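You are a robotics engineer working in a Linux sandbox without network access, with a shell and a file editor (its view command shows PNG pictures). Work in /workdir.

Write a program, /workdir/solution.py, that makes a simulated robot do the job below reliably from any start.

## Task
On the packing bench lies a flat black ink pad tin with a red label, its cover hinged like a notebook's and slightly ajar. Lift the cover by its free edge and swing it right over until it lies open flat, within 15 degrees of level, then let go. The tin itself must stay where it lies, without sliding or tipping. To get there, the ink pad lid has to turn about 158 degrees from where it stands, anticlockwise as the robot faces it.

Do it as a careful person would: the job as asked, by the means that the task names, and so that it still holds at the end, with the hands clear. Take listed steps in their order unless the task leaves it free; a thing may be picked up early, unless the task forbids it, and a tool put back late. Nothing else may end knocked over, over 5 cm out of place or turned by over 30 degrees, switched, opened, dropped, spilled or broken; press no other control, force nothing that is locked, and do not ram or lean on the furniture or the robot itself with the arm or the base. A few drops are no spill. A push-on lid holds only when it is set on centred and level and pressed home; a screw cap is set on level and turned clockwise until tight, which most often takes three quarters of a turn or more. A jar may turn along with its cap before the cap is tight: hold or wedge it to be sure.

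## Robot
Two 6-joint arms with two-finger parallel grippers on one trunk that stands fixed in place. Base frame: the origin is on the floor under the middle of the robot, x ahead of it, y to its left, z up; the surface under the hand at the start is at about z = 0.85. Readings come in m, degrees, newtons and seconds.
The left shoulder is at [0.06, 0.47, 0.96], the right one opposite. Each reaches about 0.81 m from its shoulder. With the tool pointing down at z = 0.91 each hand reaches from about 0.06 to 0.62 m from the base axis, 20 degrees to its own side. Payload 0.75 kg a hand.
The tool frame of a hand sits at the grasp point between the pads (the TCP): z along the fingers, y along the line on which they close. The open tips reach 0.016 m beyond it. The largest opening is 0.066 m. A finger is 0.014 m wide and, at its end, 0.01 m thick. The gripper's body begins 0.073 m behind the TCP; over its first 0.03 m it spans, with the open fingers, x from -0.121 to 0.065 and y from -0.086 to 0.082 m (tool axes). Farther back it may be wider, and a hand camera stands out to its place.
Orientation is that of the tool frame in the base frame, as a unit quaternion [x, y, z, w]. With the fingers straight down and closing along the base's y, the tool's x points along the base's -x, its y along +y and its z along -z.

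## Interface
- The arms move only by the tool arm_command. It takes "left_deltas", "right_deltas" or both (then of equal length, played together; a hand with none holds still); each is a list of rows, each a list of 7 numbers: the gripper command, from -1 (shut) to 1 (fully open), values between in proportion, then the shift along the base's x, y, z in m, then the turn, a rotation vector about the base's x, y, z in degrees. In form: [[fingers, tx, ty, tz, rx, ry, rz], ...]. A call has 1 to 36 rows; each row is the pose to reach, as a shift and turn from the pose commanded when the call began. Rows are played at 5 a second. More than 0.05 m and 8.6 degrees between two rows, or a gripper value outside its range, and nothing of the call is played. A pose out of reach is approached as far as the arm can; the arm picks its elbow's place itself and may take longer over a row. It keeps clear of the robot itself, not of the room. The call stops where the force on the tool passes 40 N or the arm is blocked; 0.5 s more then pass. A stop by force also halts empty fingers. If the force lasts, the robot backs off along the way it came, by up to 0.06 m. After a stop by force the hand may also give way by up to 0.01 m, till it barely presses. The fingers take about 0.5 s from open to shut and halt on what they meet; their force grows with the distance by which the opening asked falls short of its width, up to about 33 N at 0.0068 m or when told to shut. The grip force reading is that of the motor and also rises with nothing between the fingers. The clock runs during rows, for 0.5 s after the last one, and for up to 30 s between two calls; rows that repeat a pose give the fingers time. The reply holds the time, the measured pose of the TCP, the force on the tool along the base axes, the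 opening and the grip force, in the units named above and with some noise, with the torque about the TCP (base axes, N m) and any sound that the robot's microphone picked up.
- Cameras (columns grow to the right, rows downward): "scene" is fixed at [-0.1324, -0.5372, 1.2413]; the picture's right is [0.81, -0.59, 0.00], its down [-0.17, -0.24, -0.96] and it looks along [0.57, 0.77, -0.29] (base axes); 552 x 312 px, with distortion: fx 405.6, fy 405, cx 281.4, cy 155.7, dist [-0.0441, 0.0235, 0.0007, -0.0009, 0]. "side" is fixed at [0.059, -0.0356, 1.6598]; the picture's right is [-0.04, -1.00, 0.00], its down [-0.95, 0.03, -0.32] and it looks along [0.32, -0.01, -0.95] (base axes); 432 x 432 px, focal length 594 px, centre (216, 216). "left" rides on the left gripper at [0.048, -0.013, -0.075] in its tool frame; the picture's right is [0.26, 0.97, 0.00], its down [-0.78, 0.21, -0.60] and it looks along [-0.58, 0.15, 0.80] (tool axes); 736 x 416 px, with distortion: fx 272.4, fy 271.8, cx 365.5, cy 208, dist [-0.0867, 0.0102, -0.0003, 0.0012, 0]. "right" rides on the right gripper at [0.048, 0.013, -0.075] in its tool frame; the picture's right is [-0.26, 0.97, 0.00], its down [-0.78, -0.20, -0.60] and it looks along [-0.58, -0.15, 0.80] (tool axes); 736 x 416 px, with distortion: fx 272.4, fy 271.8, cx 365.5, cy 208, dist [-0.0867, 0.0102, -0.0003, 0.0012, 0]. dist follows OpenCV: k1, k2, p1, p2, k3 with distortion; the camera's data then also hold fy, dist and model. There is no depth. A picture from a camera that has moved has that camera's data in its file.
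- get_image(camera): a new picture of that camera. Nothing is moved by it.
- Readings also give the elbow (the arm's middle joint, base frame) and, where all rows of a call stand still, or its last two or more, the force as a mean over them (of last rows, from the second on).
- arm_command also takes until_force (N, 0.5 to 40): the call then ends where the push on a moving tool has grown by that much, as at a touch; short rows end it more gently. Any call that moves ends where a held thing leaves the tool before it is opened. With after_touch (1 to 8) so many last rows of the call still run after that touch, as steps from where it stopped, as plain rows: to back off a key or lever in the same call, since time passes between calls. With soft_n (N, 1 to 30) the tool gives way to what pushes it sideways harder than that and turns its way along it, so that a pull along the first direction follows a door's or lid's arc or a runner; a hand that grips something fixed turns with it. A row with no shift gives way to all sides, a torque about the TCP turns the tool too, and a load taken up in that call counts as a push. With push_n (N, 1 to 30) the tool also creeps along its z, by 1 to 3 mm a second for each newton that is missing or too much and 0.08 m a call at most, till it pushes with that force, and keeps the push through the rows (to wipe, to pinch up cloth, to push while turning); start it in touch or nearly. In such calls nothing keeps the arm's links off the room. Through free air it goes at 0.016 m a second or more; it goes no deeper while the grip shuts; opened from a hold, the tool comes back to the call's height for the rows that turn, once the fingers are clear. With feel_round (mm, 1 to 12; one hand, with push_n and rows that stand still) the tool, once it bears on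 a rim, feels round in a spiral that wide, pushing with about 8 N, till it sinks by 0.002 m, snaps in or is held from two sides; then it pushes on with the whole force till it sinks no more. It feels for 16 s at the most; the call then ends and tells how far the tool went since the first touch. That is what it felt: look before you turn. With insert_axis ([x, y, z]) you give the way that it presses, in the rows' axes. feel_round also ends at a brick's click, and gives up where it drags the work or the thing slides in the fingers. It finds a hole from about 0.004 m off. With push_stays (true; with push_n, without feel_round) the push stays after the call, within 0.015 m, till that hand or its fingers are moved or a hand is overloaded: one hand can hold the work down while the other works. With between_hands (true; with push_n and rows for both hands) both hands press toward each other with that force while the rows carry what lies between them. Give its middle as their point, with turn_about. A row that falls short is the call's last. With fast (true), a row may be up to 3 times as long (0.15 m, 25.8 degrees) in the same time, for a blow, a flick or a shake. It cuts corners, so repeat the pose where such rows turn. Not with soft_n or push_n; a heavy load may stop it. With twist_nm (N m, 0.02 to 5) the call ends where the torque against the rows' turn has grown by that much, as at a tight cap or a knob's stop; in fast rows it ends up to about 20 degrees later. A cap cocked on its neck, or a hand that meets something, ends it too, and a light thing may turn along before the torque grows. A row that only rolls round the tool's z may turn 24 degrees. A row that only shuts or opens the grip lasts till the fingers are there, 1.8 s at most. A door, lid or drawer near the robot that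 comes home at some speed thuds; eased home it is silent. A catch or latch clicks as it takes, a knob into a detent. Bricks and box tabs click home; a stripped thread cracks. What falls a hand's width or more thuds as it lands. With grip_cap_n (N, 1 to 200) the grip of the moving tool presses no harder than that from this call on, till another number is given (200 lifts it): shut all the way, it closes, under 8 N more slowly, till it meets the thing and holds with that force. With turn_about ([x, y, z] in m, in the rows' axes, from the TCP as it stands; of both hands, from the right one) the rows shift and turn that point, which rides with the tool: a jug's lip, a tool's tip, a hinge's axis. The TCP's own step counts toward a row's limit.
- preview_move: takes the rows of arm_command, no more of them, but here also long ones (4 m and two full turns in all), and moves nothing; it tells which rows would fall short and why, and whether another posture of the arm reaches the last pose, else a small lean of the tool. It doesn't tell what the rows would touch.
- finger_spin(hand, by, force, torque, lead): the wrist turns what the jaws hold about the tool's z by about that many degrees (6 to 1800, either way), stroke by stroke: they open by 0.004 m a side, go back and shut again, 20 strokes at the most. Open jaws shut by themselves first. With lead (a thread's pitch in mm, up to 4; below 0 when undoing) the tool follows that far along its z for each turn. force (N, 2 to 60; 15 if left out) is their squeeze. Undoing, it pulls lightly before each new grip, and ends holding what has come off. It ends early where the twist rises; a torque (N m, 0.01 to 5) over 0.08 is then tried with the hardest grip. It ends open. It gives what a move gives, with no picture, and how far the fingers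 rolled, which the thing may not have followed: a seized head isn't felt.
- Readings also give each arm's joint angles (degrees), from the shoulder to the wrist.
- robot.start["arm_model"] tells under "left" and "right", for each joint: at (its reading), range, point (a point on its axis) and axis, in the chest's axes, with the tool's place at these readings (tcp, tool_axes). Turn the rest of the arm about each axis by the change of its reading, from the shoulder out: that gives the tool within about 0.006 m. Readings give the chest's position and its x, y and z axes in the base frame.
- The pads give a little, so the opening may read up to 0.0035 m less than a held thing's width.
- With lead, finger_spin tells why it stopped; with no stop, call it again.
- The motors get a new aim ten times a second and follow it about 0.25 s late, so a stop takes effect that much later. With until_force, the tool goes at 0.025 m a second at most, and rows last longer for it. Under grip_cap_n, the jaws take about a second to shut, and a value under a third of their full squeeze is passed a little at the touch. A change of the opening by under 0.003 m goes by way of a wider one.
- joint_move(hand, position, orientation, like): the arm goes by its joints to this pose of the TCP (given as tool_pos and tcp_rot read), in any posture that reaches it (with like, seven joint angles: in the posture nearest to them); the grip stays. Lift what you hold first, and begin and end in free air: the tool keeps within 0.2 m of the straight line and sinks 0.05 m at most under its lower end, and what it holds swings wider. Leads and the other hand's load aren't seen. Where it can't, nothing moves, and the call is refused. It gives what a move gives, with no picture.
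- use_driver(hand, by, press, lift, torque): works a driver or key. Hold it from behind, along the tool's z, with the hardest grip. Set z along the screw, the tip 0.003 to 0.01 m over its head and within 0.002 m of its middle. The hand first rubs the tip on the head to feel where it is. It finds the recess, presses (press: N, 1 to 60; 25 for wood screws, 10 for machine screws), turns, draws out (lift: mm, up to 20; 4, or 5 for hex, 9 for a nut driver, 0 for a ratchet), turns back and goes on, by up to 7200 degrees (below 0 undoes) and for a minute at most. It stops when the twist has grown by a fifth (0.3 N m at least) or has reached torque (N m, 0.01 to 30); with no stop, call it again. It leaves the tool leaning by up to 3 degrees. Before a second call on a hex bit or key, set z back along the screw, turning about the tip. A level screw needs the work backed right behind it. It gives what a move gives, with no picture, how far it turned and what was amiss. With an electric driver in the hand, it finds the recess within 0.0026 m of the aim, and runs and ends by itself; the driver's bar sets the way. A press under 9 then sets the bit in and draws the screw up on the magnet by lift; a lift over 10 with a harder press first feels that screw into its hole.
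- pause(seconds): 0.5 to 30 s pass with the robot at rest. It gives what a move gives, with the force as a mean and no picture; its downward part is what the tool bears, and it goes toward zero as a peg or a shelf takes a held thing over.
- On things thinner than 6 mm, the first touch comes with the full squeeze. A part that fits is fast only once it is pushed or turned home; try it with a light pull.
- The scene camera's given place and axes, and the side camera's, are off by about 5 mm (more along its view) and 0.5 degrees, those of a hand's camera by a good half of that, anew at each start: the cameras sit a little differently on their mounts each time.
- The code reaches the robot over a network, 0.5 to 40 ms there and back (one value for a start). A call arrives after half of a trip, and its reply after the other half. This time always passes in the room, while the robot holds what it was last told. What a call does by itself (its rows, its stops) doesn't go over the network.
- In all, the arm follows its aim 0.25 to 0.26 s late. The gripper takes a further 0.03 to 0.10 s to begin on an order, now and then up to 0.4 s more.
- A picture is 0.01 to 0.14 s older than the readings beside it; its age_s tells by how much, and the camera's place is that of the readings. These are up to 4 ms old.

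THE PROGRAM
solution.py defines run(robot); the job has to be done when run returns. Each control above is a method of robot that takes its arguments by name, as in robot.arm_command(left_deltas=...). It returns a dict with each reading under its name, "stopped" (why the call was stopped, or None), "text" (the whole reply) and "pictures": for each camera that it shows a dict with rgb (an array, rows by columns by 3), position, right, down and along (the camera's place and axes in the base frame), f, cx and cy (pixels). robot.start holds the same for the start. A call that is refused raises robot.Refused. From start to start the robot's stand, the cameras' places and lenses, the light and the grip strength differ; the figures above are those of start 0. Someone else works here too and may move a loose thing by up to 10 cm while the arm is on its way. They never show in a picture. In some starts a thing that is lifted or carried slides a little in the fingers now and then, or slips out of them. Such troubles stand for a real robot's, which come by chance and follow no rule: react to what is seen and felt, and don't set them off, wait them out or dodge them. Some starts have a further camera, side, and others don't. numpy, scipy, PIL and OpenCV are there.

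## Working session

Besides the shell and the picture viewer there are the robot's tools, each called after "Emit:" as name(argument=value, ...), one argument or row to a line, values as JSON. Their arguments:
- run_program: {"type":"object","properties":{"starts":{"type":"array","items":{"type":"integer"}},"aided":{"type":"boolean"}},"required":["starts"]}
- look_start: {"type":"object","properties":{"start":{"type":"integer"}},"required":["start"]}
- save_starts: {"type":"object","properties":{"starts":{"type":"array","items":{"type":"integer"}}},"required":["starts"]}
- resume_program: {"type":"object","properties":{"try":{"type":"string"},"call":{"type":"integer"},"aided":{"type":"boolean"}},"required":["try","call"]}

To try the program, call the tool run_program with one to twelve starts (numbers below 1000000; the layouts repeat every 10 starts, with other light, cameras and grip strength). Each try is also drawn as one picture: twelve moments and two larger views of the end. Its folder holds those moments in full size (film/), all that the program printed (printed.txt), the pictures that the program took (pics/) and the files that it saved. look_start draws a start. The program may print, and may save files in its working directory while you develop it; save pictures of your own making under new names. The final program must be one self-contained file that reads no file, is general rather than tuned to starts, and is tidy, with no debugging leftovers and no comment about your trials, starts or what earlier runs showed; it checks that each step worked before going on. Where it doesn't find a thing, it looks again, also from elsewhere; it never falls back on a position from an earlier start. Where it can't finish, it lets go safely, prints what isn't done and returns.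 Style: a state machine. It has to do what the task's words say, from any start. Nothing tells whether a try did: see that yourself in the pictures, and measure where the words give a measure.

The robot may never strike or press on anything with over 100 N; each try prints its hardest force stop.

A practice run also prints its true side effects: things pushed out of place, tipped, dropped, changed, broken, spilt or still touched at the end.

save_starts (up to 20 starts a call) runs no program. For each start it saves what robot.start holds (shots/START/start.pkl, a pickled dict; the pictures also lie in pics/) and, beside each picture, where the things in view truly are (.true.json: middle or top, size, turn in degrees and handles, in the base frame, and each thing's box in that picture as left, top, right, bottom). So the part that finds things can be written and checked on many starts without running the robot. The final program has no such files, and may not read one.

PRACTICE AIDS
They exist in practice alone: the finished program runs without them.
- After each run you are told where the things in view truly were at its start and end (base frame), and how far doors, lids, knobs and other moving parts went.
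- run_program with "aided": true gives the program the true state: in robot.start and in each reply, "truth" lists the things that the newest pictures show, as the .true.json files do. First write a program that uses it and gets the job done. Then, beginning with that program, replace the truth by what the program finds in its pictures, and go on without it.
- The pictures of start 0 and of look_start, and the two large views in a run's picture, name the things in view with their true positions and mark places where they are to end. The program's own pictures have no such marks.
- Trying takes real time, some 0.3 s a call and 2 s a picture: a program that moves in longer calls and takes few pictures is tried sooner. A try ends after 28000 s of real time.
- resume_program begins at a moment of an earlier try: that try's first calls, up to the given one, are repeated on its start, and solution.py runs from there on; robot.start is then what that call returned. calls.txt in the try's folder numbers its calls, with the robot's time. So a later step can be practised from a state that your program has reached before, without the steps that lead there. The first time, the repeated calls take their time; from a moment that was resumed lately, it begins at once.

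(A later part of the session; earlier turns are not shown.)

```bash
cd /workdir; ls; ls dev runs; wc -l dev/main.py dev/wrap.py; cat dev/main.py
```

```text
dev
pics
runs
shots
solution.py
start0
dev:
an3.py
an3b.py
ba.py
e1.py
e2.py
e3.py
e4.py
fing.py
geo.pkl
geo.py
geo2.py
geo3.py
kin.py
lib.py
m.png
m2.png
m_left.png
m_right.png
m_scene.png
m_side.png
main.py
mont.py
tv.py
tv2.py
vis.py
wrap.py

runs:
002_start2
003_start2
004_start2
004_start3
004_start4
005_start0
005_start1
005_start5
005_start6
  645 dev/main.py
   45 dev/wrap.py
  690 total
"""Open the ink pad tin: hook one fingertip under the cover's free edge and carry it round the hinge.

The tin is light and its hinge holds by friction, so the cover is never clamped: it rests on the
fingertip, which follows the hinge's arc. The hand camera measures the tin against that fingertip.
"""
import functools

import cv2
import numpy as np
from scipy.ndimage import gaussian_filter1d, map_coordinates
from scipy.spatial.transform import Rotation

# The tin. Its frame: origin in the middle of the hinge, x along the hinge, y away from the tray, z up.
# Boxes are (low corner, high corner, colour); those of the cover are given for the shut tin.
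BENCH, BLACK, RED = range(3)
TRAY = ((-0.055, -0.074, -0.010), (0.055, -0.002, 0.0), BLACK)
PAD = ((-0.050, -0.069, -0.005), (0.050, -0.0073, 0.0033), RED)
HINGE = ((-0.045, -0.003, -0.002), (0.045, 0.002, 0.002), BLACK)
COVER = ((-0.055, -0.074, 0.0002), (0.055, -0.002, 0.007), BLACK)
TAB = ((-0.015, -0.080, 0.0028), (0.015, -0.073, 0.0052), BLACK)
LABEL = ((-0.0462, -0.064, 0.007), (0.0462, -0.012, 0.007001), RED)
PARTS = [(TRAY, False), (PAD, False), (HINGE, False), (COVER, True), (TAB, True), (LABEL, True)]
HINGE_Z = 0.86
AJAR, LAID_FLAT, FLAT_ENOUGH = 17.0, 173.0, 169.0

# The open hand, in tool axes. The outline is that of the finger on the +y side: outer edge, end, inner edge.
FINGER_OUTLINE = np.array([[0.0127, 0.0517, -0.0226], [0.0049, 0.035, 0.016], [0.0049, 0.033, 0.016],
                           [-0.0049, 0.033, 0.016], [-0.0187, 0.0368, -0.0226]])
FINGERTIP = np.array([0.0, -0.033, 0.016])
DOWN = np.diag([-1.0, 1.0, -1.0])

# The arm's joints: how far a command has to lead before a joint moves, and its usual offset under gravity.
FRICTION = np.radians([0.2, 0.95, 0.42, 0.1, 0.1, 0.1])
SAG = np.radians([0.1, 0.0, -0.7, -0.4, 0.1, 0.0])

# The fingertip's way. Columns: cover angle; the tip's distance from the hinge along the cover and its
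# depth in the cover's hollow (m); the tool's lean from the vertical. At first the tip slides outward
# under the rim, so that friction offsets the finger's sideways push on the tin.
ARC = np.array([[17.0, 0.0640, -0.0016, 58.0],
                [30.0, 0.0668, 0.0004, 58.0],
                [45.0, 0.0695, 0.0013, 57.0],
                [60.0, 0.0680, 0.0029, 55.0],
                [80.0, 0.0660, 0.0055, 52.0],
                [120.0, 0.0640, 0.0050, 46.0],
                [150.0, 0.0630, 0.0035, 43.0],
                [175.0, 0.0620, 0.0005, 42.0]])
CHECKPOINTS = (30.0, 45.0, 65.0, 90.0, 115.0, 140.0, 160.0)
LEFT_PARKED = np.array([0.30, 0.42, 1.10])
VANTAGES = [(0.26, -0.30, 1.12), (0.26, -0.12, 1.12), (0.26, 0.02, 1.10), (0.38, -0.12, 1.12), (0.18, -0.15, 1.12)]
MAX_ATTEMPTS = 6


class Trouble(Exception):
    """A step did not work as planned."""


# ---------------------------------------------------------------- geometry

def turn(vector):
    return cv2.Rodrigues(np.asarray(vector, float))[0]


def turn_vector(matrix):
    return Rotation.from_matrix(matrix).as_rotvec()


def about_x(degrees):
    return turn([np.radians(degrees), 0, 0])


def about_z(degrees):
    return turn([0, 0, np.radians(degrees)])


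def degrees_between(first, second):
    return np.degrees(np.linalg.norm(turn_vector(first @ second.T)))


def unit(vectors):
    return vectors / np.maximum(np.linalg.norm(vectors, axis=-1, keepdims=True), 1e-12)


def on_arc(angle):
    """The fingertip's place in the tin's frame, and the tool's lean, when it bears on the cover at this angle."""
    radius, depth, lean = (np.interp(angle, ARC[:, 0], column) for column in ARC.T[1:])
    return about_x(-angle) @ [0.0, -radius, depth], lean


# ---------------------------------------------------------------- vision

class View:
    """A picture and its camera."""

    def __init__(self, picture):
        self.rgb = picture["rgb"].astype(float)
        linear = self.rgb ** 2 / 200
        self.level, self.light, self.red = linear[..., 0], linear[..., 1], linear[..., 0] - linear[..., 1]
        self.position = np.array(picture["position"], float)
        self.axes = Rotation.from_matrix([picture["right"], picture["down"], picture["along"]]).as_matrix()
        self.focal = np.array([picture["f"], picture.get("fy", picture["f"])])
        self.centre = np.array([picture["cx"], picture["cy"]])
        self.dist = np.array(picture.get("dist", np.zeros(5)), float)
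        self.hidden = np.zeros(self.light.shape, np.uint8)

    def project(self, points):
        local = (points - self.position) @ self.axes.T
        x, y = np.clip(local[:, :2] / np.maximum(local[:, 2:], 1e-3), -2.5, 2.5).T
        k1, k2, p1, p2, k3 = self.dist
        r2 = x * x + y * y
        gain = 1 + r2 * (k1 + r2 * (k2 + r2 * k3))
        bent = np.c_[x * gain + 2 * p1 * x * y + p2 * (r2 + 2 * x * x),
                     y * gain + p1 * (r2 + 2 * y * y) + 2 * p2 * x * y]
        return bent * self.focal + self.centre

    def rays(self, pixels):
        matrix = np.array([[self.focal[0], 0, self.centre[0]], [0, self.focal[1], self.centre[1]], [0, 0, 1]])
        flat = cv2.undistortPoints(np.asarray(pixels, float).reshape(-1, 1, 2), matrix, self.dist)[:, 0]
        return unit(np.c_[flat, np.ones(len(flat))] @ self.axes)

    def shows(self, pixels):
        rows, columns = self.light.shape
        inside = np.all((pixels > 3) & (pixels < [columns - 4, rows - 4]), axis=1)
        column, row = np.clip(np.round(pixels), 0, [columns - 1, rows - 1]).astype(int).T
        return inside & (self.hidden[row, column] == 0)

    def sample(self, pixels, is_red):
        """The redness or the brightness at the pixels, and the level against which a contrast there counts."""
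        level, light, red = (map_coordinates(plane, [pixels[..., 1], pixels[..., 0]], order=1, mode="nearest")
                             for plane in (self.level, self.light, self.red))
        return np.where(is_red, red, light), level + 3

    def best_shift(self, pixels, normals, is_red, reach):
        """The shift in pixels that lays an outline on the most edges."""
        steps = np.arange(-reach, reach + 1, 3.0)
        shifts = np.stack(np.meshgrid(steps, steps), axis=-1).reshape(-1, 1, 2)
        (high, level), (low, other) = (self.sample(pixels + shifts + k * normals, is_red) for k in (3.5, -3.5))
        return shifts[np.argmax(np.clip((high - low) / (level + other), -0.5, 0.5).sum(axis=1)), 0]

    def find_edges(self, pixels, normals, is_red, reach):
        """The strongest rise along each normal within reach: its place and whether it is a clear edge."""
        steps = np.arange(-reach - 2, reach + 2.01, 0.5)
        profile, level = self.sample(pixels[:, None] + normals[:, None] * steps[:, None], is_red[:, None])
        slope = 2 * gaussian_filter1d(profile, 1.5, axis=1, order=1)
        contrast = (slope / gaussian_filter1d(level, 2.0, axis=1))[:, 4:-4]
        contrast *= (slope[:, 4:-4] >= slope[:, 3:-5]) & (slope[:, 4:-4] >= slope[:, 5:-3])
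        best = np.argmax(contrast * np.exp(-0.5 * (steps[4:-4] / (1.2 * reach)) ** 2), axis=1)
        index = np.arange(len(best))
        before, top, after = (slope[index, best + k] for k in (3, 4, 5))
        fine = np.clip((before - after) / np.minimum(before - 2 * top + after, -1e-6), -1, 1)
        return pixels + normals * (steps[best + 4] + 0.25 * fine)[:, None], contrast[index, best] > 0.08


def fit_outline(view, outline, spread, reaches):
    """Fit parameters, which start at zero with the given prior spread, so that an outline lies on the edges.

    outline(parameters) gives a function from parameters to pixels, the edges' normals, and which edges are red.
    Returns the parameters and the share of the outline that lies on edges.
    """
    parameters = np.zeros(len(spread))
    for reach in reaches:
        place, normals, is_red = outline(parameters)
        if len(normals) < 40:
            return parameters, 0.0
        targets, clear = view.find_edges(place(parameters), normals, is_red, reach)

        def misfit(values):
            return ((place(values) - targets) * normals).sum(axis=1)

        for _ in range(4):
            residual = misfit(parameters)
            jacobian = np.array([(misfit(parameters + step) - residual) * 1e3 for step in np.diag(spread * 1e-3)])
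            weighted = jacobian * (clear / (1 + (residual / (0.25 * reach)) ** 2) ** 2)
            parameters = parameters - spread * np.linalg.solve(weighted @ jacobian.T + np.eye(len(spread)),
                                                               weighted @ residual + parameters / spread)
    return parameters, np.mean(clear & (np.abs(misfit(parameters)) < 1.0))


@functools.cache
def edge_points(spacing=0.003):
    """Points on the edges of the tin's boxes, the edges' directions, and which points are on the cover."""
    points, along, on_cover = [], [], []
    for (low, high, _), moves in PARTS:
        for axis in range(3):
            run = np.arange(low[axis] + spacing, high[axis] - spacing / 2, spacing)
            second, third = (axis + 1) % 3, (axis + 2) % 3
            for u in {round(low[second], 5), round(high[second], 5)}:
                for v in {round(low[third], 5), round(high[third], 5)}:
                    edge = np.zeros((len(run), 3))
                    edge[:, axis], edge[:, second], edge[:, third] = run, u, v
                    points.append(edge)
                    along.append(np.tile(np.eye(3)[axis], (len(run), 1)))
                    on_cover.append(np.full(len(run), moves))
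    return np.vstack(points), np.vstack(along), np.concatenate(on_cover)


class Tin:
    """The tin's pose, its cover's angle in degrees, and how well a picture bore them out (0 to 1)."""

    def __init__(self, position, axes, angle, quality=0.0):
        self.position, self.axes, self.angle, self.quality = position, axes, angle, quality

    @property
    def yaw(self):
        return np.degrees(np.arctan2(self.axes[1, 0], self.axes[0, 0]))

    def changed(self, change, quality=0.0):
        return Tin(self.position + change[:3], turn(change[3:6]) @ self.axes, self.angle + change[6], quality)

    def place(self, points, on_cover):
        return np.where(on_cover[:, None], points @ about_x(-self.angle).T, points) @ self.axes.T + self.position

    def cast(self, origin, rays):
        """The colour and the distance of what each ray meets first."""
        colours, nearest = np.full(len(rays), BENCH), np.full(len(rays), np.inf)
        for (low, high, colour), moves in PARTS:
            axes = self.axes @ about_x(-self.angle) if moves else self.axes
            start, way = (origin - self.position) @ axes, rays @ axes + 1e-12
            first, second = (low - start) / way, (high - start) / way
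            enter, leave = np.minimum(first, second).max(axis=1), np.maximum(first, second).min(axis=1)
            hit = (enter < leave) & (enter > 0) & (enter < nearest)
            colours[hit], nearest[hit] = colour, enter[hit]
        return colours, nearest

    def outline(self, view):
        """The edge points that show a contrast: points, on the cover, normals toward the brighter side, red edge."""
        points, along, on_cover = edge_points()
        world = self.place(points, on_cover)
        ahead = self.place(points + 1e-4 * along, on_cover)
        distance = np.linalg.norm(world - view.position, axis=1)
        rays = unit(world - view.position)
        across = unit(np.cross(rays, ahead - world)) / view.focal[0]
        (far_a, _), (a, depth_a), (b, depth_b), (far_b, _) = (self.cast(view.position, rays + k * across)
                                                              for k in (-2.0, -0.1, 0.1, 2.0))
        pixels = view.project(world)
        keep = ((a != b) & (a == far_a) & (b == far_b) & view.shows(pixels)
                & (np.minimum(depth_a, depth_b) > distance - 0.002))
        is_red = (a != BENCH) & (b != BENCH)
        tangent = unit(view.project(ahead) - pixels)
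        normals = np.c_[-tangent[:, 1], tangent[:, 0]]
        toward_b = (normals * (view.project(view.position + rays + across) - pixels)).sum(axis=1) > 0
        normals *= np.where(toward_b == np.where(is_red, b == RED, b == BENCH), 1.0, -1.0)[:, None]
        return points[keep], on_cover[keep], normals[keep], is_red[keep]

    def aligned(self, view, reach):
        """This tin, moved across the view by up to so many pixels to where the picture shows its outline."""
        points, on_cover, normals, is_red = self.outline(view)
        if len(points) == 0:
            return self
        world = self.place(points, on_cover)
        shift = view.best_shift(view.project(world), normals, is_red, reach)
        middle = world.mean(axis=0)
        ray = view.rays(view.project(middle[None]) + shift)[0]
        move = view.position + ray * np.linalg.norm(middle - view.position) - middle
        return Tin(self.position + move, self.axes, self.angle)

    def fitted(self, view, shift, tilt, swing):
        """This tin fitted to the picture, given how unsure its place (m), its axes and its angle (degrees) are."""
        def outline(change):
            points, on_cover, normals, is_red = self.changed(change).outline(view)
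            return lambda values: view.project(self.changed(values).place(points, on_cover)), normals, is_red

        spread = np.array([shift] * 3 + [np.radians(tilt)] * 3 + [swing])
        return self.changed(*fit_outline(view, outline, spread, (10, 8, 6, 4, 3, 2, 2)))


def best_of(tins):
    return max(tins, key=lambda tin: tin.quality, default=None)


def find_tin(view, angle, tilt):
    """The tin, from a red patch the size of its label or pad that the whole model bears out; else None."""
    red, others = view.rgb[..., 0], view.rgb[..., 1:].max(axis=2)
    mask = ((red > 1.7 * others) & (red - others > 18)).astype(np.uint8)
    seed = about_x(-angle) @ np.mean(LABEL[:2], axis=0) if angle < 50 else np.mean(PAD[:2], axis=0)
    found = []
    for contour in cv2.findContours(mask, cv2.RETR_EXTERNAL, cv2.CHAIN_APPROX_NONE)[0]:
        rays = view.rays(contour[:, 0])
        if cv2.contourArea(contour) < 80 or rays[:, 2].max() > -0.05:
            continue
        patch = view.position + rays * ((HINGE_Z + seed[2] - view.position[2]) / rays[:, 2:])
        corners = cv2.boxPoints(cv2.minAreaRect(patch[:, :2].astype(np.float32)))
        short, long = sorted((corners[1] - corners[0], corners[2] - corners[1]), key=np.linalg.norm)
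        if not (0.05 < np.linalg.norm(long) < 0.16 and 0.015 < np.linalg.norm(short) < 0.11):
            continue
< truncated lines 333-389 >
...RTIP
        self.joints = self.read_joints(robot.start)
        self.commanded = self.joints.copy()
        self.sag, self.lead = SAG.copy(), np.zeros(len(self.used))

    def forward(self, joints):
        """The fingertip, the tool's axes and their Jacobian."""
        axes, shift, spindles, points = np.eye(3), np.zeros(3), [], []
        for spindle, point, angle in zip(self.spindles, self.points, joints - self.home):
            spindles.append(axes @ spindle)
            points.append(axes @ point + shift)
            rotation = turn(spindle * angle)
            shift, axes = shift + axes @ (point - rotation @ point), axes @ rotation
        tip = axes @ self.home_tip + shift
        return tip, axes @ self.home_axes, np.vstack([np.cross(spindles, tip - points).T, np.transpose(spindles)])

    def inverse(self, tip, axes, joints):
        """The joint angles for a pose, near the given ones; None if it is out of reach."""
        for _ in range(50):
            now, now_axes, jacobian = self.forward(joints)
            error = np.r_[tip - now, turn_vector(axes @ now_axes.T)]
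            if np.abs(error).max() < 1e-5:
                return joints if np.all((joints > self.limits[:, 0]) & (joints < self.limits[:, 1])) else None
            step = np.linalg.solve(jacobian.T @ jacobian + 1e-6 * np.eye(len(joints)), jacobian.T @ error)
            joints = joints + step * min(1.0, 0.3 / np.abs(step).max())
        return None

    def read_joints(self, reading):
        coarse = np.radians(reading[self.side + "_joint angles"])[self.used]
        axes = Rotation.from_quat(reading[self.side + "_tcp_rot"]).as_matrix()
        fine = self.inverse(reading[self.side + "_tool_pos"] + axes @ FINGERTIP, axes, coarse)
        return coarse if fine is None else fine

    @property
    def pose(self):
        return self.forward(self.joints)[:2]

    def plan(self, poses, step):
        """Joint angles, one set a row, along straight lines through the poses."""
        (tip, axes), rows = self.pose, [self.joints]
        for next_tip, next_axes in poses:
            twist = turn_vector(next_axes @ axes.T)
            count = max(1, int(np.ceil(max(np.linalg.norm(next_tip - tip) / step, np.linalg.norm(twist) / 0.07))))
            for share in np.arange(1, count + 1) / count:
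                rows.append(self.inverse(tip + share * (next_tip - tip), turn(share * twist) @ axes, rows[-1]))
                if rows[-1] is None:
                    raise Trouble("a pose is out of the arm's reach")
            tip, axes = next_tip, next_axes
        return rows[1:]

    def move(self, poses, step):
        """Go through the poses at so many metres a row, leading each joint by its friction."""
        goals = self.plan(poses, step)
        for first in range(0, len(goals), 34):
            commands = []
            for goal in goals[first:first + 34]:
                self.lead = np.clip(self.lead + 12 * (goal - self.joints), -FRICTION, FRICTION)
                self.joints = goal
                commands.append(goal + self.sag + self.lead)
            self.play(commands + commands[-1:], learn=0.7 if step < 0.008 else 0.3)

    def play(self, commands, learn):
        """Send joint commands as tool rows, then learn from where the arm came to rest."""
        poses = [self.forward(joints)[:2] for joints in [self.commanded] + commands]
        (origin, origin_axes), *targets = [(tip - axes @ FINGERTIP, axes) for tip, axes in poses]
        rows = [[1.0, *(tcp - origin).tolist(), *np.degrees(turn_vector(axes @ origin_axes.T)).tolist()]
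                for tcp, axes in targets]
        try:
            reading = self.robot.arm_command(**{self.side + "_deltas": rows})
        except self.robot.Refused as refusal:
            self.joints = self.read_joints(self.robot.pause(seconds=0.5))
            raise Trouble(f"a move was refused: {refusal}")
        measured = self.read_joints(reading)
        miss = np.linalg.norm(self.forward(measured)[0] - self.pose[0])
        if reading["stopped"] or miss > 0.03:
            self.joints, self.commanded = measured, measured + self.sag
            raise Trouble(f"the {self.side} arm stopped short: {reading['stopped'] or 'it lags behind'}")
        self.commanded = commands[-1]
        self.sag = self.sag + learn * (self.joints - measured)
        self.joints = measured
        self.lead = np.clip(self.commanded - self.sag - measured, -FRICTION, FRICTION)


class Hand:
    """The right hand with its camera. It learns how the camera sits and how the tool is turned against its reading."""

    def __init__(self, robot):
        self.robot, self.arm = robot, Arm(robot, "right")
        view, (tip, axes) = View(robot.start["pictures"]["right"]), self.arm.pose
        self.camera_place, self.camera_axes = (view.position - tip) @ axes + FINGERTIP, view.axes @ axes
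        self.offset, self.offset_quality = np.zeros(3), 0.0
        self.skew = np.eye(3)

    def look(self):
        """A new view, its camera placed by the fingertip, and that fingertip's position."""
        view = View(self.robot.get_image(camera="right")["pictures"]["right"])
        axes = view.axes.T @ self.camera_axes
        tip = view.position + axes @ (FINGERTIP - self.camera_place)
        view.position, view.axes = self.camera_place, self.camera_axes
        if self.offset_quality < 0.95:
            offset, quality = camera_offset(view)
            if quality > self.offset_quality:
                self.offset, self.offset_quality = offset, quality
        view.position = self.camera_place + self.offset
        view.hidden = finger_mask(view)
        axes = self.skew @ axes
        view.position, view.axes = tip + axes @ (view.position - FINGERTIP), self.camera_axes @ axes.T
        return view, tip

    def levelled(self, seen, tip, yaw):
        """The seen tin, laid level at this yaw; what it seemed to be turned by is put down to the hand."""
        correction = about_z(yaw) @ seen.axes.T
        self.skew = correction @ self.skew
        return Tin(tip + correction @ (seen.position - tip), about_z(yaw), seen.angle, seen.quality)

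    def move(self, tin, places, step):
        """Take the fingertip through places, each a point in the tin's frame and the tool's lean."""
        self.arm.move([(tin.position + tin.axes @ point, self.skew.T @ tin.axes @ about_x(lean) @ DOWN)
                       for point, lean in places], step)

    def tip_in(self, tin):
        return (self.arm.pose[0] - tin.position) @ tin.axes


# ---------------------------------------------------------------- the job

class Job:
    """The state machine. Each state does a step, checks it and returns the next state, or None at the end."""

    def __init__(self, robot):
        self.robot = robot
        self.left, self.hand = Arm(robot, "left"), Hand(robot)
        self.tin = None
        self.angle = AJAR
        self.attempts = 0

    def run(self):
        state = self.make_room
        while state:
            try:
                state = state()
            except Trouble as trouble:
                print(f"{state.__name__}: {trouble}")
                state = self.back_off

    def track(self, angle, shift, tilt, swing):
        """Measure the tin anew from the hand, given how unsure it is; returns how far its place changed."""
        view, tip = self.hand.look()
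        guess = Tin(self.tin.position, self.tin.axes, angle)
        seen = guess.fitted(view, shift, tilt, swing)
        if seen.quality < 0.85:
            seen = best_of([seen, guess.aligned(view, 45).fitted(view, shift, tilt, swing)])
        if seen.quality < 0.6 or degrees_between(seen.axes, guess.axes) > 3 * tilt + 2:
            raise Trouble("the hand camera does not show the tin as expected")
        self.tin, self.angle = self.hand.levelled(seen, tip, guess.yaw), seen.angle
        return np.linalg.norm(self.tin.position - guess.position)

    def sighting(self, cameras):
        """The tin as the best of these cameras shows it now, or None."""
        found = []
        for camera in cameras:
            if camera in self.robot.start["pictures"]:
                view = View(self.robot.get_image(camera=camera)["pictures"][camera])
                found.append(find_tin(view, self.angle, 6.0 if camera in ("left", "right") else 1.0))
                if found[-1] and found[-1].quality > 0.85:
                    break
        return best_of(filter(None, found))

    def make_room(self):
        self.left.move([(LEFT_PARKED, DOWN)], 0.02)
        return self.survey

    def survey(self):
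        """Find the tin; the fixed cameras come first, as they give its heading best."""
        for vantage in [None] + VANTAGES:
            if vantage:
                self.hand.arm.move([(np.array(vantage), DOWN)], 0.02)
            seen = self.sighting(("side", "scene")) or self.sighting(("right", "left"))
            if seen:
                self.tin = Tin(np.append(seen.position[:2], HINGE_Z), about_z(seen.yaw), seen.angle)
                return self.inspect
        print("Not done: the ink pad tin was not found.")
        return None

    def inspect(self):
        """From above, measure the camera's seat on the hand and the tin against the fingertip."""
        for point in ((-0.04, -0.08, 0.125), (-0.07, -0.10, 0.125), (-0.01, -0.06, 0.15)):
            self.hand.move(self.tin, [(point, 20.0)], 0.02)
            view, tip = self.hand.look()
            seen = best_of(filter(None, [find_tin(view, self.angle, 6.0),
                                         self.tin.aligned(view, 45).fitted(view, 0.02, 6.0, 5.0)]))
            if seen.quality > 0.75 and self.hand.offset_quality > 0.8:
                if np.linalg.norm(seen.position - self.tin.position) > 0.06 or abs(seen.yaw - self.tin.yaw) > 12:
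                    raise Trouble("the tin is no longer where it was seen")
                self.tin, self.angle = self.hand.levelled(seen, tip, self.tin.yaw), seen.angle
                return self.approach
        raise Trouble("the hand camera does not show the tin and the fingertips clearly")

    def entry(self, distance, rise=0.0):
        """A place on the fingertip's way in behind the cover, so far from where it ends."""
        point, lean = on_arc(self.angle - (2.5 if self.angle < 25 else 5.0))
        slope = np.radians(np.interp(self.angle, (20, 90), (14, 90 - lean)))
        return point + distance * np.array([0, -np.cos(slope), np.sin(slope)]) + [0, 0, rise], lean

    def approach(self):
        """Come down in front of the free edge, measuring anew at each stop."""
        point, lean = self.entry(0.065, 0.04)
        self.hand.move(self.tin, [(point, (lean + 20) / 2)], 0.02)
        self.track(self.angle, 0.015, 3.0, 2.0)
        self.hand.move(self.tin, [self.entry(0.055, 0.018)], 0.012)
        self.track(self.angle, 0.010, 2.0, 2.0)
        for _ in range(4):
            self.hand.move(self.tin, [self.entry(0.032)], 0.005)
            if self.track(self.angle, 0.005, 1.0, 1.0) < 0.003:
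                return self.hook
        raise Trouble("the tin's place does not settle")

    def hook(self):
        """Slip the lower fingertip in behind the free edge without touching."""
        for distance in (0.026, 0.020):
            self.hand.move(self.tin, [self.entry(distance)], 0.003)
        if self.track(self.angle, 0.003, 1.0, 1.0) > 0.004:
            raise Trouble("the tin has moved")
        for distance in (0.015, 0.010, 0.005, 0.0):
            self.hand.move(self.tin, [self.entry(distance)], 0.003)
        self.track(self.angle, 0.003, 1.0, 2.0)
        if np.linalg.norm((self.hand.tip_in(self.tin) - self.entry(0.0)[0]) * [0.3, 1, 1]) > 0.005:
            raise Trouble("the fingertip is not behind the free edge")
        return self.swing

    def carry(self, start, end):
        """Move the fingertip along the arc from one cover angle to another, in short corrected strokes."""
        stroke = 4.0 if start < 55 else 8.0
        angles = np.linspace(start, end, 2 * max(1, int(np.ceil((end - start) / stroke))) + 1)[1:]
        for pair in angles.reshape(-1, 2):
            self.hand.move(self.tin, [on_arc(angle) for angle in pair], 0.004)

    def swing(self):
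        """Carry the cover over, checking on the way that it follows and that the tin stays."""
        reached = self.angle - 2.0
        for goal in CHECKPOINTS:
            if goal > self.angle + 5:
                self.carry(reached, goal)
                moved = self.track(goal, 0.003, 0.7, 4.0)
                if self.angle < goal - 10 or moved > 0.007:
                    raise Trouble("the cover does not follow the fingertip as it should")
                reached = goal
        self.carry(reached, LAID_FLAT - 5)
        return self.lay_flat

    def lay_flat(self):
        """Ease the cover down the last degrees, short of the hinge's stop, past which the tin would tip."""
        reached = LAID_FLAT - 5
        self.track(reached, 0.003, 0.7, 4.0)
        for _ in range(3):
            if self.angle > LAID_FLAT - 2:
                break
            goal = min(reached + LAID_FLAT - self.angle, LAID_FLAT + 4)
            self.carry(reached, goal)
            self.track(LAID_FLAT, 0.003, 0.7, 4.0)
            reached = goal
        return self.let_go

    def let_go(self):
        point = self.hand.tip_in(self.tin)
        self.hand.move(self.tin, [(point + [0, -0.002, 0.02], ARC[-1, 3])], 0.005)
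        self.hand.move(self.tin, [((0.0, -0.04, 0.10), ARC[-1, 3])], 0.015)
        return self.verify

    def verify(self):
        """With the hand clear, measure the cover against the tray."""
        self.track(self.angle, 0.008, 2.0, 6.0)
        if self.angle < FLAT_ENOUGH and self.attempts < MAX_ATTEMPTS:
            self.attempts += 1
            return self.approach
        return self.finish

    def back_off(self):
        """Draw the fingertip out the way it came, rise, and start over while attempts are left."""
        tip, axes = self.hand.arm.pose
        if tip[2] < HINGE_Z + 0.11:
            out = tip - 0.04 * axes[:, 2]
            try:
                self.hand.arm.move([(out, axes)], 0.005)
                self.hand.arm.move([(np.append(out[:2], HINGE_Z + 0.13), axes)], 0.015)
            except Trouble as trouble:
                print(f"back_off: {trouble}")
        self.attempts += 1
        return self.survey if self.attempts <= MAX_ATTEMPTS else self.finish

    def finish(self):
        tip, axes = self.hand.arm.pose
        try:
            self.hand.arm.move([(np.array([tip[0], tip[1] - 0.04, HINGE_Z + 0.18]), axes)], 0.02)
        except Trouble as trouble:
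            print(f"finish: {trouble}")
        if self.angle >= 165:
            print(f"Done: the cover lies open, {180 - self.angle:.0f} degrees from level.")
        else:
            print(f"Not done: the cover does not lie flat; it was last seen {self.angle:.0f} degrees open.")
        return None


def run(robot):
    Job(robot).run()
```

```bash
cd /workdir; cat dev/wrap.py; cat dev/mont.py
```

```text
# ---- development wrapper
import pickle, time
np.set_printoptions(precision=1, suppress=True, linewidth=200)
_LOG = []
_T = {}
def _truth(r):
    for o in r.get('truth') or []:
        if o['name'] == 'ink pad lid': _T['lid'] = o['now']
        if o['name'] == 'red ink pad': _T['tin'] = (o['centre'], o['yaw'], o['tilt'])
_track, _move, _look = Job.track, Hand.move, Hand.look
def _dlook(self):
    v, tip = _look(self); self.last_view = v; return v, tip
def _dtrack(self, angle, *a):
    try:
        m = _track(self, angle, *a)
    finally:
        v = self.hand.last_view
        _LOG.append(dict(rgb=v.rgb.astype(np.uint8), pos=v.position, axes=v.axes, hidden=v.hidden, guess=angle, tin=(self.tin.position, self.tin.axes, self.tin.angle), truth=dict(_T)))
    t = self.hand.tip_in(self.tin)
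    print('TRK %5.1f->%5.1f q%.2f d%.1f P' % (angle, self.angle, self.tin.quality, m * 1000), self.tin.position * 1000, 'skew', np.degrees(turn_vector(self.hand.skew)), 'rn', about_x(self.angle) @ t * 1000, _T)
    return m
def _dmove(self, tin, places, step):
    _move(self, tin, places, step)
    print('   mv', np.array(places[-1][0]) * 1000, 'err', (self.tip_in(tin) - places[-1][0]) * 1000, 'sag', np.degrees(self.arm.sag), 'lead', np.degrees(self.arm.lead))
Job.track, Hand.move, Hand.look = _dtrack, _dmove, _dlook
class _Proxy:
    def __init__(s, r): s._r = r
    def __getattr__(s, k):
        f = getattr(s._r, k)
        if k not in ('get_image', 'arm_command'): return f
        def g(**kw):
            r = f(**kw); _truth(r); return r
        return g
def run(robot):
    import io, contextlib
    buf = io.StringIO(); t0 = time.process_time()
    try:
        with contextlib.redirect_stdout(buf):
            job = Job(_Proxy(robot)); job.run()
            print('mount', job.hand.offset * 1000, job.hand.offset_quality, 'cpu', time.process_time() - t0)
    finally:
        open('dev.txt', 'w').write(buf.getvalue()); pickle.dump(_LOG, open('log.pkl', 'wb'))
        print('\n'.join(l for l in buf.getvalue().split('\n') if not l.startswith(('TRK', '   mv'))))
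import sys,pickle,cv2,numpy as np
def mont(ims,cols,scale=1.0):
    ims=[cv2.resize(i,None,fx=scale,fy=scale,interpolation=cv2.INTER_AREA if scale<1 else cv2.INTER_CUBIC) for i in ims]
    h=max(i.shape[0] for i in ims);w=max(i.shape[1] for i in ims)
    rows=(len(ims)+cols-1)//cols
    o=np.zeros((rows*h,cols*w,3),np.uint8)
    for k,i in enumerate(ims):
        o[(k//cols)*h:(k//cols)*h+i.shape[0],(k%cols)*w:(k%cols)*w+i.shape[1]]=i
    return o
def load(s): return pickle.load(open(f'/workdir/shots/{s}/start.pkl','rb'))
def save(n,im): cv2.imwrite(n,im[...,::-1])
```

```bash
cd /workdir; sed -n 255,335p dev/main.py
```

```text
    def fitted(self, view, shift, tilt, swing):
        """This tin fitted to the picture, given how unsure its place (m), its axes and its angle (degrees) are."""
        def outline(change):
            points, on_cover, normals, is_red = self.changed(change).outline(view)
            return lambda values: view.project(self.changed(values).place(points, on_cover)), normals, is_red

        spread = np.array([shift] * 3 + [np.radians(tilt)] * 3 + [swing])
        return self.changed(*fit_outline(view, outline, spread, (10, 8, 6, 4, 3, 2, 2)))


def best_of(tins):
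    return max(tins, key=lambda tin: tin.quality, default=None)


def find_tin(view, angle, tilt):
    """The tin, from a red patch the size of its label or pad that the whole model bears out; else None."""
    red, others = view.rgb[..., 0], view.rgb[..., 1:].max(axis=2)
    mask = ((red > 1.7 * others) & (red - others > 18)).astype(np.uint8)
    seed = about_x(-angle) @ np.mean(LABEL[:2], axis=0) if angle < 50 else np.mean(PAD[:2], axis=0)
    found = []
    for contour in cv2.findContours(mask, cv2.RETR_EXTERNAL, cv2.CHAIN_APPROX_NONE)[0]:
        rays = view.rays(contour[:, 0])
        if cv2.contourArea(contour) < 80 or rays[:, 2].max() > -0.05:
            continue
        patch = view.position + rays * ((HINGE_Z + seed[2] - view.position[2]) / rays[:, 2:])
        corners = cv2.boxPoints(cv2.minAreaRect(patch[:, :2].astype(np.float32)))
        short, long = sorted((corners[1] - corners[0], corners[2] - corners[1]), key=np.linalg.norm)
        if not (0.05 < np.linalg.norm(long) < 0.16 and 0.015 < np.linalg.norm(short) < 0.11):
            continue
        yaw = (np.degrees(np.arctan2(long[1], long[0])) + 90) % 180 - 90
        middle = np.append(corners.mean(axis=0), patch[0, 2])
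        for twist in (0, -15, 15):
            axes = about_z(yaw + twist)
            found.append(Tin(middle - axes @ seed, axes, angle).aligned(view, 21).fitted(view, 0.02, tilt, 3.0))
            if found[-1].quality > 0.9:
                break
    return best_of(tin for tin in found if tin.quality > 0.6 and abs(tin.position[2] - HINGE_Z) < 0.04)


def camera_offset(view):
    """How far a hand camera (its view in tool axes) sits from its given place, judged by the open fingertips."""
    points, along = [], []
    for side in (-1, 1):
        corners = FINGER_OUTLINE * [1, side, 1]
        for first, count, low, high in ((0, 16, 0.3, 0.95), (2, 10, 0.2, 0.8), (3, 16, 0.05, 0.7)):
            edge = corners[first + 1] - corners[first]
            points.append(corners[first] + np.linspace(low, high, count)[:, None] * edge)
            along.append(np.tile(side * unit(edge), (count, 1)))
    points, along = np.vstack(points), np.vstack(along)

    def place(offset):
        return view.project(points - offset)

    def outline(offset):
        tangent = unit(place(offset - 1e-4 * along) - place(offset))
        return place, np.c_[-tangent[:, 1], tangent[:, 0]], np.zeros(len(points), bool)

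    return fit_outline(view, outline, np.full(3, 0.005), (28, 20, 12, 6, 3, 2))


def finger_mask(view):
    """The pixels that the open fingers cover in a hand camera's view (in tool axes)."""
    mask = np.zeros(view.light.shape, np.uint8)
    for side in (-1, 1):
        back, outer, _, inner, root = view.project(FINGER_OUTLINE * [1, side, 1])
        left, right = outer + 600 * unit(back - outer), inner + 600 * unit(root - inner)
        cv2.fillPoly(mask, [np.round([left, outer, inner, right, left + right - outer]).astype(np.int32)], 1)
    return cv2.dilate(mask, np.ones((9, 9), np.uint8))


# ---------------------------------------------------------------- motion

class Arm:
    """One arm with its fingers open. Poses are (fingertip, tool axes) as the motors read them."""

    def __init__(self, robot, side):
        self.robot, self.side = robot, side
        model = robot.start["arm_model"][side]
        self.used = [k for k, (low, high) in enumerate(model["range"]) if high > low]
        chest, origin = np.array(robot.start["chest axes"], float).T, np.array(robot.start["chest position"])
```

Emit:
run_program(
  starts=[2,3,4],
  aided=true,
)

```text
start 2: the program ran to its end; ended at 65 s after 61 calls; force stops 0; side effects: none; picture: runs/006_start2/film.png
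truly, at the start (base frame, m): ink pad lid middle [0.36, -0.048, 0.877], turned to 17.4 degrees (shut 0.0, open 175.0); red ink pad middle [0.36, -0.048, 0.857], turned 0.0 degrees; pink tampon box middle [0.555, 0.21, 0.9], turned -87.0 degrees; scale power switch middle [0.489, -0.312, 0.872], turned to -9.0 degrees (shut -9.0, open 9.0); pink tampon box middle [0.57, 0.05, 0.9], turned -99.0 degrees; bench scale middle [0.575, -0.37, 0.859], turned -90.0 degrees; yellow pad pack middle [0.69, 0.19, 0.904], turned -95.0 degrees; yellow pad pack middle [0.64, 0.37, 0.904], turned -76.0 degrees; blue liner pack middle [0.71, 0.01, 0.891], turned -86.0 degrees
truly, at the end (base frame, m): ink pad lid middle [0.36, 0.027, 0.861], turned to 171.0 degrees (shut 0.0, open 175.0); red ink pad middle [0.36, -0.047, 0.857], turned 0.0 degrees; pink tampon box middle [0.57, 0.05, 0.9], turned -99.0 degrees; scale power switch middle [0.489, -0.312, 0.872], turned to -9.0 degrees (shut -9.0, open 9.0); pink tampon box middle [0.555, 0.21, 0.9], turned -87.0 degrees; blue liner pack middle [0.71, 0.01, 0.891], turned -86.0 degrees; yellow pad pack middle [0.64, 0.37, 0.904], turned -76.0 degrees; bench scale middle [0.575, -0.37, 0.859], turned -90.0 degrees
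truly, parts that move: ink pad lid turns from 0 (shut) to 175 (open) degrees: 17.4 at the start, 17.4 to 171 on the way, 171 at the end; scale power switch turns from -9 (shut) to 9 (open) degrees: -9 at the start, -9 to -9 on the way, -9 at the end
Done: the cover lies open, 7 degrees from level.
mount [-4.3  1.4  0.9] 1.0 cpu 5.7990485000000005

start 3: the program ran to its end; ended at 67 s after 61 calls; force stops 0; side effects: none; picture: runs/006_start3/film.png
truly, at the start (base frame, m): ink pad lid middle [0.36, -0.098, 0.877], turned to 17.4 degrees (shut 0.0, open 175.0); red ink pad middle [0.36, -0.098, 0.857], turned 0.0 degrees; pink tampon box middle [0.57, 0.0, 0.9], turned -99.0 degrees; pink tampon box middle [0.555, 0.16, 0.9], turned -87.0 degrees; scale power switch middle [0.489, -0.362, 0.872], turned to -9.0 degrees (shut -9.0, open 9.0); bench scale tare button middle [0.489, -0.475, 0.869], slid to -0.0 (shut 0.0, open 0.002); yellow pad pack middle [0.69, 0.14, 0.904], turned -95.0 degrees; bench scale middle [0.575, -0.42, 0.859], turned -90.0 degrees
truly, at the end (base frame, m): ink pad lid middle [0.361, -0.023, 0.858], turned to 175.0 degrees (shut 0.0, open 175.0); red ink pad middle [0.36, -0.097, 0.857], turned -1.0 degrees; pink tampon box middle [0.57, 0.0, 0.9], turned -99.0 degrees; scale power switch middle [0.489, -0.362, 0.872], turned to -9.0 degrees (shut -9.0, open 9.0); pink tampon box middle [0.555, 0.16, 0.9], turned -87.0 degrees; blue liner pack middle [0.71, -0.04, 0.891], turned -86.0 degrees; bench scale middle [0.575, -0.42, 0.859], turned -90.0 degrees; bench scale tare button middle [0.489, -0.475, 0.869], slid to -0.0 (shut 0.0, open 0.002); yellow pad pack middle [0.64, 0.32, 0.904], turned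 -76.0 degrees
truly, parts that move: ink pad lid turns from 0 (shut) to 175 (open) degrees: 17.4 at the start, 17.4 to 175 on the way, 175 at the end; scale power switch turns from -9 (shut) to 9 (open) degrees: -9 at the start, -9 to -9 on the way, -9 at the end; bench scale tare button slides from 0 (shut) to 2 (open) mm: -0 at the start, -0 to -0 on the way, -0 at the end
Done: the cover lies open, 5 degrees from level.
mount [-4.4  0.6 -4.1] 1.0 cpu 6.362404225

start 4: the program ran to its end; ended at 64 s after 59 calls; force stops 0; side effects: none; picture: runs/006_start4/film.png
truly, at the start (base frame, m): ink pad lid middle [0.36, 0.002, 0.877], turned to 17.4 degrees (shut 0.0, open 175.0); red ink pad middle [0.36, 0.002, 0.857], turned 0.0 degrees; scale power switch middle [0.489, -0.262, 0.872], turned to -9.0 degrees (shut -9.0, open 9.0); pink tampon box middle [0.555, 0.26, 0.9], turned -87.0 degrees; bench scale tare button middle [0.489, -0.375, 0.869], slid to -0.0 (shut 0.0, open 0.002); pink tampon box middle [0.57, 0.1, 0.9], turned -99.0 degrees; bench scale middle [0.575, -0.32, 0.859], turned -90.0 degrees; blue liner pack middle [0.71, 0.06, 0.891], turned -86.0 degrees
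truly, at the end (base frame, m): ink pad lid middle [0.361, 0.078, 0.861], turned to 170.5 degrees (shut 0.0, open 175.0); red ink pad middle [0.361, 0.003, 0.857], turned 0.0 degrees; pink tampon box middle [0.57, 0.1, 0.9], turned -99.0 degrees; scale power switch middle [0.489, -0.262, 0.872], turned to -9.0 degrees (shut -9.0, open 9.0); pink tampon box middle [0.555, 0.26, 0.9], turned -87.0 degrees; blue liner pack middle [0.71, 0.06, 0.891], turned -86.0 degrees; yellow pad pack middle [0.64, 0.42, 0.904], turned -76.0 degrees; bench scale middle [0.575, -0.32, 0.859], turned -90.0 degrees; bench scale tare button middle [0.489, -0.375, 0.869], slid to -0.0 (shut 0.0, open 0.002)
truly, parts that move: ink pad lid turns from 0 (shut) to 175 (open) degrees: 17.4 at the start, 17.4 to 170.5 on the way, 170.5 at the end; scale power switch turns from -9 (shut) to 9 (open) degrees: -9 at the start, -9 to -9 on the way, -9 at the end; bench scale tare button slides from 0 (shut) to 2 (open) mm: -0 at the start, -0 to -0 on the way, -0 at the end
Done: the cover lies open, 8 degrees from level.
mount [-5.   3.2 -1.5] 1.0 cpu 5.668111521999999
```

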